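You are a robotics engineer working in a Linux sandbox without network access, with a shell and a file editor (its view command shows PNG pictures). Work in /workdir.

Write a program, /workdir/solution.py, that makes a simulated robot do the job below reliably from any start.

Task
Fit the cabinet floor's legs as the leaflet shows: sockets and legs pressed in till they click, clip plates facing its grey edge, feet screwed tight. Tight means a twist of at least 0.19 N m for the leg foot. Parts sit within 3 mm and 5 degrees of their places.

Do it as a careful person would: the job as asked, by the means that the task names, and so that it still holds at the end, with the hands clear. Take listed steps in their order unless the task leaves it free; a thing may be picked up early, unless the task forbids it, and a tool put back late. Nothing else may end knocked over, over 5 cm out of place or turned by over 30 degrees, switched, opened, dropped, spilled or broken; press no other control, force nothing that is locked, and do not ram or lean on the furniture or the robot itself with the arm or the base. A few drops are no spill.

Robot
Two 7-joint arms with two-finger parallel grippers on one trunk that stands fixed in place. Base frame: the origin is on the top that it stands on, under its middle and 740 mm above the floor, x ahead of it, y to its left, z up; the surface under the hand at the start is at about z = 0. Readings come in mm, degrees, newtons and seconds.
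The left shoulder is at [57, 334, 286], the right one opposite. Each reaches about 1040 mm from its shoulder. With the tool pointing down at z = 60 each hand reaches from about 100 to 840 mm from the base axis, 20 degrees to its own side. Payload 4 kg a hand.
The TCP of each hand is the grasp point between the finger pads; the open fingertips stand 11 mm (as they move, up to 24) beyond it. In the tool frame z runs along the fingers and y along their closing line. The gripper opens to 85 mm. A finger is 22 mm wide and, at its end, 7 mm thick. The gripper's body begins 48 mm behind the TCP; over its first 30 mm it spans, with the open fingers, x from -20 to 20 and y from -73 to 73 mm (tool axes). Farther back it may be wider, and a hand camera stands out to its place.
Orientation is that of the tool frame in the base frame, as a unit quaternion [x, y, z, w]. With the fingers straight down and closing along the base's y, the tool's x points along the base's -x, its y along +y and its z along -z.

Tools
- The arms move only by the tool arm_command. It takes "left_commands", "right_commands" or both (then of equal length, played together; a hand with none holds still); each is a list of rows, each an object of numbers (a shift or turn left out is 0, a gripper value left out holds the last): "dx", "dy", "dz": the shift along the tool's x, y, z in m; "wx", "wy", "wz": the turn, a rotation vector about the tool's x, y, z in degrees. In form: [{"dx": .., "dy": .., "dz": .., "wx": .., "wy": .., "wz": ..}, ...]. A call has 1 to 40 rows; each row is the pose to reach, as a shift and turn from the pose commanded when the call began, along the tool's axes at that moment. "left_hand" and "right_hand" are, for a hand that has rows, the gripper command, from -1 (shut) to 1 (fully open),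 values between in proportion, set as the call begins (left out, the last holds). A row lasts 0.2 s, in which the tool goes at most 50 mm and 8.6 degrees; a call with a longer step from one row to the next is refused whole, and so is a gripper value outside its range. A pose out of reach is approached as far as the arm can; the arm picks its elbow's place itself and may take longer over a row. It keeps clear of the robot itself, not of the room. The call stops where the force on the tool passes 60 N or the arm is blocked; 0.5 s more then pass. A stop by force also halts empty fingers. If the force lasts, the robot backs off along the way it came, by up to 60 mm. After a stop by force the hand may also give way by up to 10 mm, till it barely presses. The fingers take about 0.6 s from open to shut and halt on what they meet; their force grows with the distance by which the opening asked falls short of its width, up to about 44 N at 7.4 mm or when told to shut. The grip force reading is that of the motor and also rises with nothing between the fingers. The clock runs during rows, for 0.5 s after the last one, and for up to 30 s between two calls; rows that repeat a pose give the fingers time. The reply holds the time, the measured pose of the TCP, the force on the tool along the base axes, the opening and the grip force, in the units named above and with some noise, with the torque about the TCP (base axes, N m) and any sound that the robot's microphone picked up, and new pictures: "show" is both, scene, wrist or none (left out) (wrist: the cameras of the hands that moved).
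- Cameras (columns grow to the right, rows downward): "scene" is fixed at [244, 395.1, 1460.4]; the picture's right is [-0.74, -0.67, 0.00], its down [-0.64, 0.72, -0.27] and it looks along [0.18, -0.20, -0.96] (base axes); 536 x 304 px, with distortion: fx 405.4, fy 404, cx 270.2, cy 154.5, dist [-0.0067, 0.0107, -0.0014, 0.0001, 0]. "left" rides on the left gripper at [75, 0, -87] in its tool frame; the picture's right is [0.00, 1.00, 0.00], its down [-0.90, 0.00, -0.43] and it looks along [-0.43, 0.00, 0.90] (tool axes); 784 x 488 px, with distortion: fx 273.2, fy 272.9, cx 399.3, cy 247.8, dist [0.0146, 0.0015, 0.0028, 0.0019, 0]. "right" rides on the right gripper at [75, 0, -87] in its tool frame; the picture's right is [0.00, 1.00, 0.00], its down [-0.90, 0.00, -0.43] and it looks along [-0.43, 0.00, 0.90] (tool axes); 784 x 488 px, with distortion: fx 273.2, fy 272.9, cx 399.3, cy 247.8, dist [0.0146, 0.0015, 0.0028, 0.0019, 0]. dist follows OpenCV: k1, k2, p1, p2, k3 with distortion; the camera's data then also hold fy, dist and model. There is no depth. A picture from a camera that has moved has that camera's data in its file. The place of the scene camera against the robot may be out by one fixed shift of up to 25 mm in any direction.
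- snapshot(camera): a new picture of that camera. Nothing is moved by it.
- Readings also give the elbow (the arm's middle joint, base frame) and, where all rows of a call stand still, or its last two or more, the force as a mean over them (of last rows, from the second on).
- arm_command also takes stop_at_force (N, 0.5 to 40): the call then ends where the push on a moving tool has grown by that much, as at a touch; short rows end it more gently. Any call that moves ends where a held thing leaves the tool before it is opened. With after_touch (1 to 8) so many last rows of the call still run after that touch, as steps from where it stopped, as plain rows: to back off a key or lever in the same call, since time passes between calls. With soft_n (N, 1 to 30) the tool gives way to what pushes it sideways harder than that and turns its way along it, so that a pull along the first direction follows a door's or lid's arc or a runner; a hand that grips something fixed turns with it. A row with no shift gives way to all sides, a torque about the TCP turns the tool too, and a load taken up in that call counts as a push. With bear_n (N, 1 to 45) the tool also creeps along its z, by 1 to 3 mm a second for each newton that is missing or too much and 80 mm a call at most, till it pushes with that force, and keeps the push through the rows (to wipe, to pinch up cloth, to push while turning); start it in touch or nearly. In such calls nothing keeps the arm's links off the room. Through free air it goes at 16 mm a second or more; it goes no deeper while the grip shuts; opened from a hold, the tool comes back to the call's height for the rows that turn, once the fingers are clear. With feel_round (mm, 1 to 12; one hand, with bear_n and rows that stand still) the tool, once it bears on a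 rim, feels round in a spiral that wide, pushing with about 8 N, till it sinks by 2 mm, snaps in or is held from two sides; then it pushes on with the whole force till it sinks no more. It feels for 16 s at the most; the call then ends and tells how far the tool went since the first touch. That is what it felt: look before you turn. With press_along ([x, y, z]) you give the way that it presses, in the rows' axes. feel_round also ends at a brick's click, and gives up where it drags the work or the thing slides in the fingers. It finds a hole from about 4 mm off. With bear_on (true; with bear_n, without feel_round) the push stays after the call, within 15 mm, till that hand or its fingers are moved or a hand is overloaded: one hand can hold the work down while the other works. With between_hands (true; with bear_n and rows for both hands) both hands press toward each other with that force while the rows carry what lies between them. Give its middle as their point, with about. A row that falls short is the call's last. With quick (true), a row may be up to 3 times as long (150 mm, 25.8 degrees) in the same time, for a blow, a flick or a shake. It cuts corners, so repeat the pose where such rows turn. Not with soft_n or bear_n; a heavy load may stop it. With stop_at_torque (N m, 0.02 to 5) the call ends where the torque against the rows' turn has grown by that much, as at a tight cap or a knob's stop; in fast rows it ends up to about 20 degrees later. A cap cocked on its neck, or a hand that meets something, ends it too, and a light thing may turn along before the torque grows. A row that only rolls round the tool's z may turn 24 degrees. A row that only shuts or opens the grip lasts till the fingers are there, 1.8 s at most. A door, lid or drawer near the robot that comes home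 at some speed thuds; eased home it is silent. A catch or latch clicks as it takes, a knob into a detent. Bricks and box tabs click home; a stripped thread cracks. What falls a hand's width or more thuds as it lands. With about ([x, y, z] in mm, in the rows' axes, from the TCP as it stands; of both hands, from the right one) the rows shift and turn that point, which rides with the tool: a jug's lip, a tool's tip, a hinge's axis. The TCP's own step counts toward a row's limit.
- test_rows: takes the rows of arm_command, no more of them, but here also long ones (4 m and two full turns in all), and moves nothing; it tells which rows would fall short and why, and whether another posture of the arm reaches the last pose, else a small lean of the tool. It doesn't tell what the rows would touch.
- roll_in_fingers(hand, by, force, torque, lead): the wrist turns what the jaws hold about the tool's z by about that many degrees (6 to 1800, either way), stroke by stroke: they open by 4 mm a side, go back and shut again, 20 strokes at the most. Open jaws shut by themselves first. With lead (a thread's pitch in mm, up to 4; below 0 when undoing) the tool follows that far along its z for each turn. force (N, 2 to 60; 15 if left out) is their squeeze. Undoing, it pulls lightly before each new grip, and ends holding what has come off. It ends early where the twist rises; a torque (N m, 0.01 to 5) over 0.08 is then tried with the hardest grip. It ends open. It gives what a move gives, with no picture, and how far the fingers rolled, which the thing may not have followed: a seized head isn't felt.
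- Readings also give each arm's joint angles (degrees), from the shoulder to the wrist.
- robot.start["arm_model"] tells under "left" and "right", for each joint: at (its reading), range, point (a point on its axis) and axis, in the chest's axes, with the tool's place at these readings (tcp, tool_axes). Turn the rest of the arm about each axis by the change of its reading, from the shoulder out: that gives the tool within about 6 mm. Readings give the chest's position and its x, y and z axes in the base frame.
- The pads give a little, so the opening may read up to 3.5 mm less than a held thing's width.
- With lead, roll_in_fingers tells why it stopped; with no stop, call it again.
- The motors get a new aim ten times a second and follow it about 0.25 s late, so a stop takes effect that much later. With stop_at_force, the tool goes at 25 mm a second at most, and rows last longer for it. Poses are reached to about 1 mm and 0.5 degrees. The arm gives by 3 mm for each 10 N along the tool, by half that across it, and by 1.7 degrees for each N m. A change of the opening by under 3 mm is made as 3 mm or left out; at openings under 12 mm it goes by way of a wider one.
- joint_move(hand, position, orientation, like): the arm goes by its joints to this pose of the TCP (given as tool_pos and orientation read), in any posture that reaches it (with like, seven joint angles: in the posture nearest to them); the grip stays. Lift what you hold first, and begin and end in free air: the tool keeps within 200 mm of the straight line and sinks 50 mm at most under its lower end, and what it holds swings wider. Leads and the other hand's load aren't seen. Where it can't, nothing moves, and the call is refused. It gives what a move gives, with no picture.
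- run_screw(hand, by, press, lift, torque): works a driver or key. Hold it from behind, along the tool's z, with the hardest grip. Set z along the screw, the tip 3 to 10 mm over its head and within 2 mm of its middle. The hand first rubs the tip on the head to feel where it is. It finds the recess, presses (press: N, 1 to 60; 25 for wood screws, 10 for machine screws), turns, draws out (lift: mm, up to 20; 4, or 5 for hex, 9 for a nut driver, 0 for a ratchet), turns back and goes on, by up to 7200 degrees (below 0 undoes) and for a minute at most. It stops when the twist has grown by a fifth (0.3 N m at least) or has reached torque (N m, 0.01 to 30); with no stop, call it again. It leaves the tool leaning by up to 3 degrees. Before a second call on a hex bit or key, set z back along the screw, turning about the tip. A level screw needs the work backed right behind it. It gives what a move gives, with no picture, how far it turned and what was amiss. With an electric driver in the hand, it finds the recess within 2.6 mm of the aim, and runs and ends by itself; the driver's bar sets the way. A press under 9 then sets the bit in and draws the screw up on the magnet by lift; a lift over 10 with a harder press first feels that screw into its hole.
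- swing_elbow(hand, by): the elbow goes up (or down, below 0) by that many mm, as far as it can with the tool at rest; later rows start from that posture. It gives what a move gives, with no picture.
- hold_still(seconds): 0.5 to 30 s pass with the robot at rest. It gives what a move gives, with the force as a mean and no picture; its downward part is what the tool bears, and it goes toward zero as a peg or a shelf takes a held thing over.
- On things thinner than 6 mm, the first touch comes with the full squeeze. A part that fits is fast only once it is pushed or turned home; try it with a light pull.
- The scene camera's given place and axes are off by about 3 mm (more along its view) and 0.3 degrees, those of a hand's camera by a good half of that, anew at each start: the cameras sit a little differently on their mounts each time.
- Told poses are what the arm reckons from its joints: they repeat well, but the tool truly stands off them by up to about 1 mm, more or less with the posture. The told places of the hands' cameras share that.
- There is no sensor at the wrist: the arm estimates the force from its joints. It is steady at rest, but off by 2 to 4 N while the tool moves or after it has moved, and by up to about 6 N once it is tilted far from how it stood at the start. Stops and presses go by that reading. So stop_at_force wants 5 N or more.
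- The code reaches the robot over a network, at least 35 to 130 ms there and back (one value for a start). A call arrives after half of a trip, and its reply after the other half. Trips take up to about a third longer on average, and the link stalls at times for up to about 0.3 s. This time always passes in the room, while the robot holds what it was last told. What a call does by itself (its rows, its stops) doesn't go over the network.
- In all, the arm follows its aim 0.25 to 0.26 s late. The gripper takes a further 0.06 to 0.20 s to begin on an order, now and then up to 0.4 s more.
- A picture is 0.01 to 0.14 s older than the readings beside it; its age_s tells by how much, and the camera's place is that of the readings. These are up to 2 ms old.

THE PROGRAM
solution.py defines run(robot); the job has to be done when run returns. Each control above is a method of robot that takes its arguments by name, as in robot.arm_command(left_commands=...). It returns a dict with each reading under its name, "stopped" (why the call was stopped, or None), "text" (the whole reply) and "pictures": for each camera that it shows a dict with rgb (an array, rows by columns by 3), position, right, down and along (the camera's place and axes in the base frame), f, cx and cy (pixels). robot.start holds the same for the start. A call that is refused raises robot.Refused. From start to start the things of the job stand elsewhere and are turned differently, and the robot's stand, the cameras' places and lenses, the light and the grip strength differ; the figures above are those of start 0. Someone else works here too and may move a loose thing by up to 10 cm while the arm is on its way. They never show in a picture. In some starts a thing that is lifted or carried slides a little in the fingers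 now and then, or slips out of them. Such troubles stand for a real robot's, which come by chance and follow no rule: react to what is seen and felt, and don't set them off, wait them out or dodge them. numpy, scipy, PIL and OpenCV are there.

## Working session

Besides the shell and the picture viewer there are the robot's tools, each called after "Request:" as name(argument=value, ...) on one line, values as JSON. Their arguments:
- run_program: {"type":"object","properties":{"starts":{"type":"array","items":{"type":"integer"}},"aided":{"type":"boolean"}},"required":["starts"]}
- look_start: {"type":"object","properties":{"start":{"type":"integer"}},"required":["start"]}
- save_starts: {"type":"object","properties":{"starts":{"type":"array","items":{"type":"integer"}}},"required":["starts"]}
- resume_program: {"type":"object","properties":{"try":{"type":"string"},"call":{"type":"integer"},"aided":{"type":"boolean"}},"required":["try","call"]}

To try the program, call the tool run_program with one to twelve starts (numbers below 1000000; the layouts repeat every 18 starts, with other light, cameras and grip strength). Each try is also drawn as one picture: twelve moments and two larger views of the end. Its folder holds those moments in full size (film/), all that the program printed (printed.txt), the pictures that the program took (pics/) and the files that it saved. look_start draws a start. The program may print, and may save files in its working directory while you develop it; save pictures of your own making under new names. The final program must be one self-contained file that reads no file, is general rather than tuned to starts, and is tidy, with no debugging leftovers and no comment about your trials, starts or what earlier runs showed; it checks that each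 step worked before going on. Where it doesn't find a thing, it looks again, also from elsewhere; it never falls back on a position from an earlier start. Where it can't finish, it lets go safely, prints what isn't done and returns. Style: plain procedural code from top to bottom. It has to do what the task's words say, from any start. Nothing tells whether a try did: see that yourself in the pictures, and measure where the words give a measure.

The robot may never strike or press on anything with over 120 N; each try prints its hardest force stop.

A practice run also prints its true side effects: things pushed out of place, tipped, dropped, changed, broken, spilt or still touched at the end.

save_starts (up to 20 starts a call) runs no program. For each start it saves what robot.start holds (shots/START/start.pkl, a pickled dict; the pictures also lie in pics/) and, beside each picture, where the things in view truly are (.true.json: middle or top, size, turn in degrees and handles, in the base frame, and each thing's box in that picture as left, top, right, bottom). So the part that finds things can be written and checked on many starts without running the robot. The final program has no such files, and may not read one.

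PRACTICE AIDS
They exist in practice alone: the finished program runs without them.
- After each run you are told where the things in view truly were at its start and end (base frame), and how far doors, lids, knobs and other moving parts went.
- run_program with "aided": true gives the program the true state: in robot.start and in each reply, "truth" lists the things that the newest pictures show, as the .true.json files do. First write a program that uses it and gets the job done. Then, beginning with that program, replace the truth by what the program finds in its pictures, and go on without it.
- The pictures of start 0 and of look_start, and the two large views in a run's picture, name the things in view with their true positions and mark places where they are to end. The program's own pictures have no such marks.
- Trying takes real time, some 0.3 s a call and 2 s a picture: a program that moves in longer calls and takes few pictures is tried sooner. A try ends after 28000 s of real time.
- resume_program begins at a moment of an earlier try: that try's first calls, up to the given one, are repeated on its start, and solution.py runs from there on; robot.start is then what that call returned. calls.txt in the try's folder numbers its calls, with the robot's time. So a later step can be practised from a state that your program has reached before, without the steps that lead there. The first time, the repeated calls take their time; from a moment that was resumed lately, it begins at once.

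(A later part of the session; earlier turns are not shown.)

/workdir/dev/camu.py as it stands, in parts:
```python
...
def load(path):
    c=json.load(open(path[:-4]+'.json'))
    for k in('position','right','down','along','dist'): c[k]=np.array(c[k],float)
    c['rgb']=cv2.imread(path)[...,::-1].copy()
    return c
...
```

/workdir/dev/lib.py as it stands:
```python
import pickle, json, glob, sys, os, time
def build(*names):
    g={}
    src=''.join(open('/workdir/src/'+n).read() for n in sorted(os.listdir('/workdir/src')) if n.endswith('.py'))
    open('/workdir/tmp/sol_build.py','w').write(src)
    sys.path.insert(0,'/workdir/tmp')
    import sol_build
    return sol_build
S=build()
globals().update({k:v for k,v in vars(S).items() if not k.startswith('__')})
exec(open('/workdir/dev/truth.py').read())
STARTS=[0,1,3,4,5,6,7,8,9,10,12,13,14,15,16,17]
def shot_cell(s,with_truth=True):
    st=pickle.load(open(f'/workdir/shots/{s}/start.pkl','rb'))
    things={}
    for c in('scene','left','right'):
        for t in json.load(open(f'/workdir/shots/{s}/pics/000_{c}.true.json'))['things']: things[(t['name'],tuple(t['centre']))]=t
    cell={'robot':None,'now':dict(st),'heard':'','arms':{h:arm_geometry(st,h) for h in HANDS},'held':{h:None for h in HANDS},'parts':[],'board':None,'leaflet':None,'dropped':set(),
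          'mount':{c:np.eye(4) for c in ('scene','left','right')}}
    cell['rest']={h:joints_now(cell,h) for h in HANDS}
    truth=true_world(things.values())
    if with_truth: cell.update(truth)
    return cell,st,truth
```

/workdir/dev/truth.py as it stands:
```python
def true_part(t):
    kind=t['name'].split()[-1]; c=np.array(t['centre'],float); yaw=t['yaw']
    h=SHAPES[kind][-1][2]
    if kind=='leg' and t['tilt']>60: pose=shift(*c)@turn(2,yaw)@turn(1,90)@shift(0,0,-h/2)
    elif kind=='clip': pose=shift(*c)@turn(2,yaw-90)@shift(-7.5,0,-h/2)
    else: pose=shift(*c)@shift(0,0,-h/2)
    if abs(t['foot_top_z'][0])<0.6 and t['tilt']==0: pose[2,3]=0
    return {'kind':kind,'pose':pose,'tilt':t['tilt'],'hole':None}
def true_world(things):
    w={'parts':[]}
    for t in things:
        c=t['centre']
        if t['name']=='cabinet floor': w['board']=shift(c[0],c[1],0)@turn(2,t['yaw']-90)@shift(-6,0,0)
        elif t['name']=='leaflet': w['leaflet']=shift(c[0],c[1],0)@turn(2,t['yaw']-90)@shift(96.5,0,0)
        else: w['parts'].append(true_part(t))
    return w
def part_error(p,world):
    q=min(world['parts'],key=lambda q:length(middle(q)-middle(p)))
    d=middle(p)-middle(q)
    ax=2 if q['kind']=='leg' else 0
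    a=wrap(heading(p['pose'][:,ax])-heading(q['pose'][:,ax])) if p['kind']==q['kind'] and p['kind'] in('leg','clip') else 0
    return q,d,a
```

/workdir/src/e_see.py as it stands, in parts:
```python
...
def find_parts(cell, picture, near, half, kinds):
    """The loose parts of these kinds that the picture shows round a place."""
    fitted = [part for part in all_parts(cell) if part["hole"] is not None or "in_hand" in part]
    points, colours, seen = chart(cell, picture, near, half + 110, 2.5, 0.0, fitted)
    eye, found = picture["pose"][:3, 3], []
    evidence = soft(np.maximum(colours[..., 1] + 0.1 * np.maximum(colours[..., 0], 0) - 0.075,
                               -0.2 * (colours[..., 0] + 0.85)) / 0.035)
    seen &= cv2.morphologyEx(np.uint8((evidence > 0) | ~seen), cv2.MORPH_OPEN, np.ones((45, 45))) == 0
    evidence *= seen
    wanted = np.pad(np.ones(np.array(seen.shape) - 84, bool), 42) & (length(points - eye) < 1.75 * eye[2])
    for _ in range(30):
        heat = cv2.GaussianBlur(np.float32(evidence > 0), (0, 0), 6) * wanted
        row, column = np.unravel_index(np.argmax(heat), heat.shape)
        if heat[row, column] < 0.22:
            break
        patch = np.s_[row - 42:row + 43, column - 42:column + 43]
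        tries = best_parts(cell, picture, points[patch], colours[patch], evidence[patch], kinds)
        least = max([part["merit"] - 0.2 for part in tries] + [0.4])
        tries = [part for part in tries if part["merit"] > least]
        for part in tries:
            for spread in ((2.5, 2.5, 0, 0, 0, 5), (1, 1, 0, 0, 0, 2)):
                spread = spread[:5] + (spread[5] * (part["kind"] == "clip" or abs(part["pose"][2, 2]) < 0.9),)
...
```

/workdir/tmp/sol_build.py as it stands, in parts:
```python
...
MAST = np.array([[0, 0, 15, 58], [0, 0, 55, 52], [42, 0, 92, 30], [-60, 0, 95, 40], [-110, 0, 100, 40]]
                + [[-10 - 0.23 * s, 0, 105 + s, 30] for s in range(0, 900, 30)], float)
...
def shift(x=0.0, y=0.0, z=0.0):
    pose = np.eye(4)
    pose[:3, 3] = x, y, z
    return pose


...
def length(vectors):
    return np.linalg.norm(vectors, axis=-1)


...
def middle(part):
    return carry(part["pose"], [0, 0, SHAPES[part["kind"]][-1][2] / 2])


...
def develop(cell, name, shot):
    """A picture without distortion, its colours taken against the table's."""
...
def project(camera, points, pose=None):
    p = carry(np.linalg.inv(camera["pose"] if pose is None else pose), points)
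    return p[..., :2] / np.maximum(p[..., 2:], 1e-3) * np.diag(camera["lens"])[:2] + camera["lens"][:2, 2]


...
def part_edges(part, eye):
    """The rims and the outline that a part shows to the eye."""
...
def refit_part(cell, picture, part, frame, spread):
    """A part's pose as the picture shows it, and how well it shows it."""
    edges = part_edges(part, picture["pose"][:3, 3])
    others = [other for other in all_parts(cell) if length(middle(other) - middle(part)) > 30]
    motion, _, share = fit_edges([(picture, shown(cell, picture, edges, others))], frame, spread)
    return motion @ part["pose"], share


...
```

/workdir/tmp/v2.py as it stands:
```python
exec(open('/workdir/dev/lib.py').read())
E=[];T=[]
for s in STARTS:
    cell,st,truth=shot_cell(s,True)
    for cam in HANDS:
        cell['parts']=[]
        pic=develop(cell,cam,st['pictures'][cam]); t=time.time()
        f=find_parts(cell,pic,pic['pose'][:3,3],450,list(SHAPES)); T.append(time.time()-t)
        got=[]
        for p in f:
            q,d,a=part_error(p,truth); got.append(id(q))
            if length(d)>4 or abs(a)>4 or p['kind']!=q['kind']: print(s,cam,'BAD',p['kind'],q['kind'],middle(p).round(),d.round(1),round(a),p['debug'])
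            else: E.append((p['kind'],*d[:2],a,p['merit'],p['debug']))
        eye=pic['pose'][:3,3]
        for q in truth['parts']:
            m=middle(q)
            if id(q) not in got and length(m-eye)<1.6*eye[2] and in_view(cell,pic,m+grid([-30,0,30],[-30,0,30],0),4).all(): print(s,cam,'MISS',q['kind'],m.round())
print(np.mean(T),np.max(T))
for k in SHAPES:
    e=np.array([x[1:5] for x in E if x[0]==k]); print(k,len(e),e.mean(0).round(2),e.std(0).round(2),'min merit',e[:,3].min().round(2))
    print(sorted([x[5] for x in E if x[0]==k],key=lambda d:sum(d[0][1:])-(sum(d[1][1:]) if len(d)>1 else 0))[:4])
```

View /workdir/tmp/a.png

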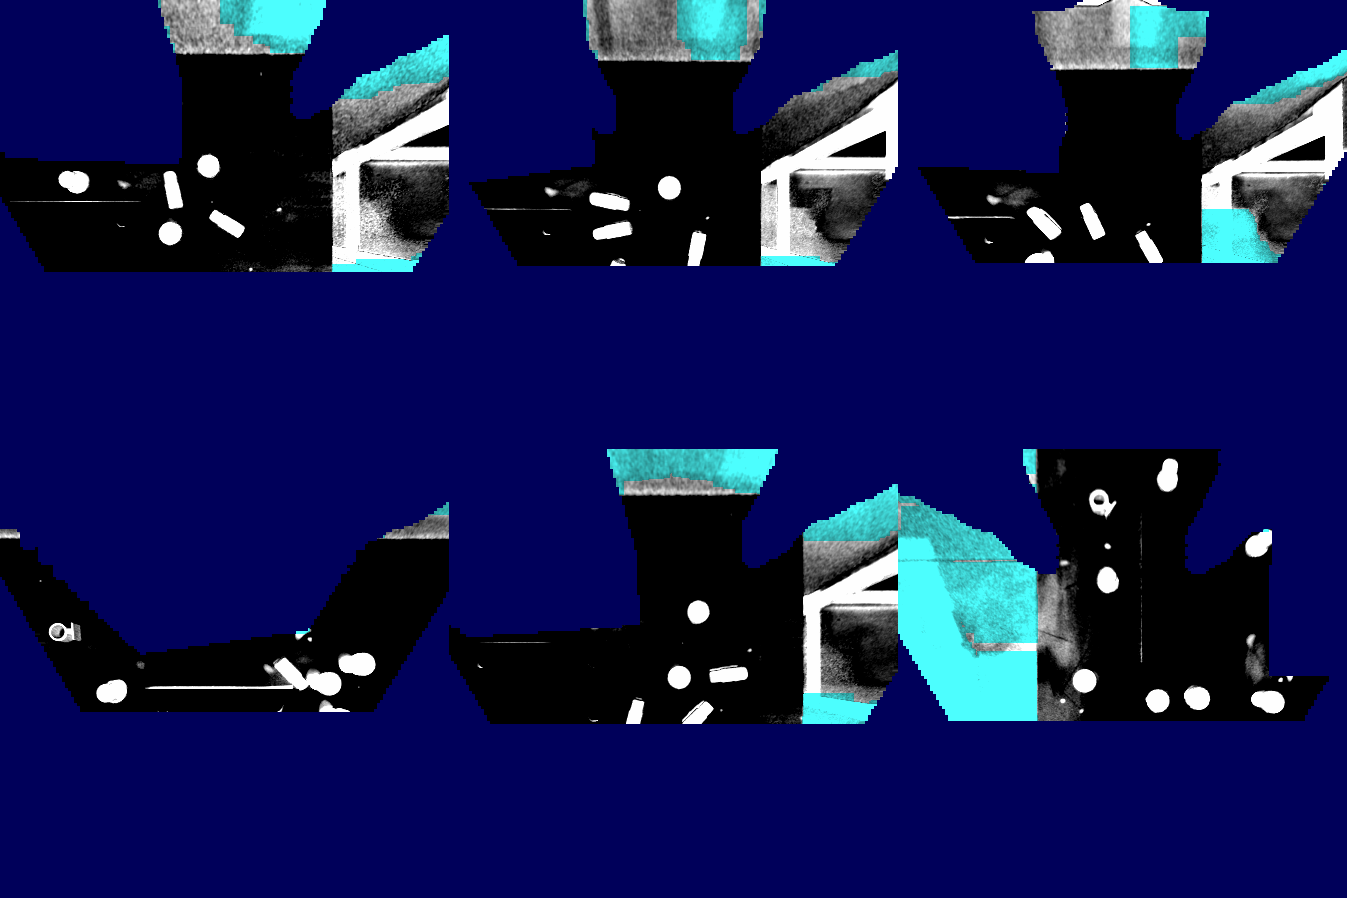

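```bash
cd /workdir && python3 - <<'E'
p='src/e_see.py'; s=open(p).read()
s=s.replace('''    seen &= cv2.morphologyEx(np.uint8((evidence > 0) | ~seen), cv2.MORPH_OPEN, np.ones((45, 45))) == 0
    evidence *= seen
''','''    evidence *= seen
    surroundings = 1.4 * cv2.GaussianBlur(np.float32((evidence > -0.6) & seen), (0, 0), 22)
''')
s=s.replace('''        heat = cv2.GaussianBlur(np.float32(evidence > 0), (0, 0), 6) * wanted
''','''        blobs = cv2.morphologyEx(np.float32(evidence > 0), cv2.MORPH_CLOSE, np.ones((11, 11)))
        heat = (cv2.GaussianBlur(blobs, (0, 0), 6) - surroundings) * wanted
''')
s=s.replace("if heat[row, column] < 0.22:","if heat[row, column] < 0.1:")
open(p,'w').write(s)
E
sed -i 's/length(d)>4 or abs(a)>4/length(d)>8 or abs(a)>6/' tmp/v2.py; python3 tmp/v2.py
```

```text
4 right BAD leg foot [ 450. -554.   16.] [   5.8 -178.6   -4.5] 0 [('leg', 0.63, 0.38), ('leg', 0.63, 0.37)]
4 right BAD leg foot [ 367. -553.   16.] [ -77.3 -178.3   -4.5] 0 [('leg', 0.62, 0.41), ('leg', 0.61, 0.36)]
5 left BAD leg leg [460. -68.  16.] [2.1 2.1 0. ] -90 [('leg', 0.72, 0.76), ('leg', 0.7, 0.6)]
5 right BAD leg leg [456. -70.  16.] [-1.7 -0.1  0. ] -90 [('leg', 0.71, 0.69), ('leg', 0.71, 0.53)]
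6 right BAD leg foot [ 259. -690.   16.] [  66.2 -246.    -4.5] 0 [('leg', 0.49, 0.53), ('leg', 0.5, 0.45)]
10 left BAD clip clip [756. 251.   9.] [ 2.9 -5.3  0. ] -8 [('clip', 0.68, 0.57)]
14 right BAD leg leg [243. -83.  16.] [-0.  -0.7  0. ] -175 [('leg', 0.55, 0.59), ('leg', 0.55, 0.5)]
15 right BAD leg foot [ 261. -587.   16.] [   1.1 -238.9   -4.5] 0 [('leg', 0.51, 0.56), ('leg', 0.52, 0.41)]
16 right BAD leg leg [ 445. -132.   16.] [ 1.9 -0.3  0. ] -177 [('leg', 0.77, 0.81), ('leg', 0.77, 0.76)]
2.457917273044586 4.81131386756897
socket 30 [-0.72 -0.47  0.    1.49] [1.57 3.12 0.   0.2 ] min merit 1.04
[[('socket', 0.88, 0.65), ('foot', 0.78, 0.72)], [('socket', 0.86, 0.6), ('foot', 0.74, 0.62)], [('socket', 0.54, 0.63), ('foot', 0.61, 0.4)], [('socket', 0.9, 0.78), ('foot', 0.76, 0.55)]]
leg 57 [-0.62 -0.28  0.04  1.61] [1.2  1.96 0.49 0.14] min merit 1.08
[[('leg', 0.86, 0.79), ('leg', 0.82, 0.78)], [('leg', 0.79, 0.76), ('leg', 0.79, 0.71)], [('leg', 0.85, 0.75), ('leg', 0.83, 0.71)], [('leg', 0.44, 0.8), ('leg', 0.42, 0.74)]]
clip 23 [ 0.43 -0.14 -0.37  1.34] [2.   2.99 1.58 0.11] min merit 1.13
[[('clip', 0.49, 0.64), ('clip', 0.4, 0.44)], [('clip', 0.55, 0.62)], [('clip', 0.55, 0.62)], [('clip', 0.5, 0.71)]]
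foot 55 [-1.02 -0.11  0.    1.6 ] [1.43 1.54 0.   0.2 ] min merit 1.14
[[('foot', 0.84, 0.69), ('socket', 0.81, 0.47)], [('foot', 0.65, 0.72), ('socket', 0.59, 0.46)], [('foot', 0.87, 0.75), ('socket', 0.83, 0.46)], [('foot', 0.66, 0.72), ('socket', 0.55, 0.47)]]
```

```bash
cd /workdir && python3 - <<'E'
import json
for t in json.load(open('shots/5/pics/000_left.true.json'))['things']:
    if 'cabinet leg' in t['name']: print(t)
E
cat > tmp/v4.py <<'E'
exec(open('/workdir/dev/lib.py').read())
sys.path.insert(0,'/workdir/dev'); import camu
cell,st,truth=shot_cell(1,True)
def raw(path):
    c=camu.load(path); pic=develop(cell,'left',c)
    maps=cv2.initUndistortRectifyMap(pic['lens'],c['dist'],None,pic['lens'],pic['size'],cv2.CV_32FC1)
    pic['rgb']=cv2.remap(c['rgb'],*maps,cv2.INTER_CUBIC); pic['spheres']=MAST
    return pic
def crop(pic,part,S=560,half=50,gain=1):
    m=middle(part); c=project(pic,m); r=half*273/length(m-pic['pose'][:3,3])*1.1; k=S/(2*r)
    M=np.array([[k,0,S/2-k*c[0]],[0,k,S/2-k*c[1]]]); im=cv2.warpAffine(pic['rgb'][...,::-1],M,(S,S),flags=cv2.INTER_CUBIC)
    im=np.clip(255*(im/255.)**(1/gain),0,255).astype(np.uint8)
    for u in project(pic,part_edges(part,pic['pose'][:3,3])[:,0]): cv2.circle(im,tuple(np.round((M[:,:2]@u+M[:,2])*8).astype(int)),10,(0,0,255),-1,cv2.LINE_AA,3)
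    return im
R='runs/011_start1/pics/'
def near(x,y): return dict(min(truth['parts'],key=lambda p:length(middle(p)[:2]-[x,y])))
jobs=[(R+'108_right.png',near(451,16),1),(R+'114_left.png',near(451,16),1),(R+'070_left.png',near(352,455),1),(R+'099_right.png',near(423,-269),1.5),
 (R+'114_left.png',{'kind':'socket','pose':shift(328,15,11)},2),(R+'035_right.png',{'kind':'socket','pose':shift(328,15,11)},2)]
ims=[];cell['parts']=[]
for path,part,g in jobs:
    pic=raw(path)
    for _ in range(2): part['pose'],sh=refit_part(cell,pic,part,shift(*middle(part)),(2,2,1,0,0,2 if part['kind'] in('leg','clip') else 0))
    print(path,middle(part).round(1),sh); ims.append(crop(pic,part,520,gain=g))
cv2.imwrite('tmp/a.png',np.vstack([np.hstack(ims[:3]),np.hstack(ims[3:])]))
E
python3 tmp/v4.py
```

```text
{'name': 'cabinet leg', 'centre': [458.0, -70.0, 16.0], 'size': [32.0, 32.0, 84.0], 'yaw': -46.0, 'tilt': 90, 'foot_top_z': [0.0, 33.0], 'box': [199, 72, 290, 158]}
{'name': 'cabinet leg', 'centre': [389.0, -410.0, 16.0], 'size': [32.0, 32.0, 84.0], 'yaw': 110.0, 'tilt': 90, 'foot_top_z': [0.0, 32.0]}
{'name': 'cabinet leg', 'centre': [267.0, -356.0, 16.0], 'size': [32.0, 32.0, 84.0], 'yaw': -93.0, 'tilt': 90, 'foot_top_z': [0.0, 32.0]}
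{'name': 'cabinet leg', 'centre': [102.0, -116.0, 16.0], 'size': [32.0, 32.0, 84.0], 'yaw': 36.0, 'tilt': 90, 'foot_top_z': [0.0, 32.0]}
runs/011_start1/pics/108_right.png [453.5  15.7  15.8] 0.7363636363636363
runs/011_start1/pics/114_left.png [454.2  11.6  14.5] 0.8412698412698413
runs/011_start1/pics/070_left.png [355.3 461.1   7.9] 0.92
runs/011_start1/pics/099_right.png [ 422.9 -268.8   17.4] 0.8076923076923077
runs/011_start1/pics/114_left.png [330.3  10.2  27.6] 0.7227722772277227
runs/011_start1/pics/035_right.png [329.9  15.   26.2] 0.6865671641791045
```

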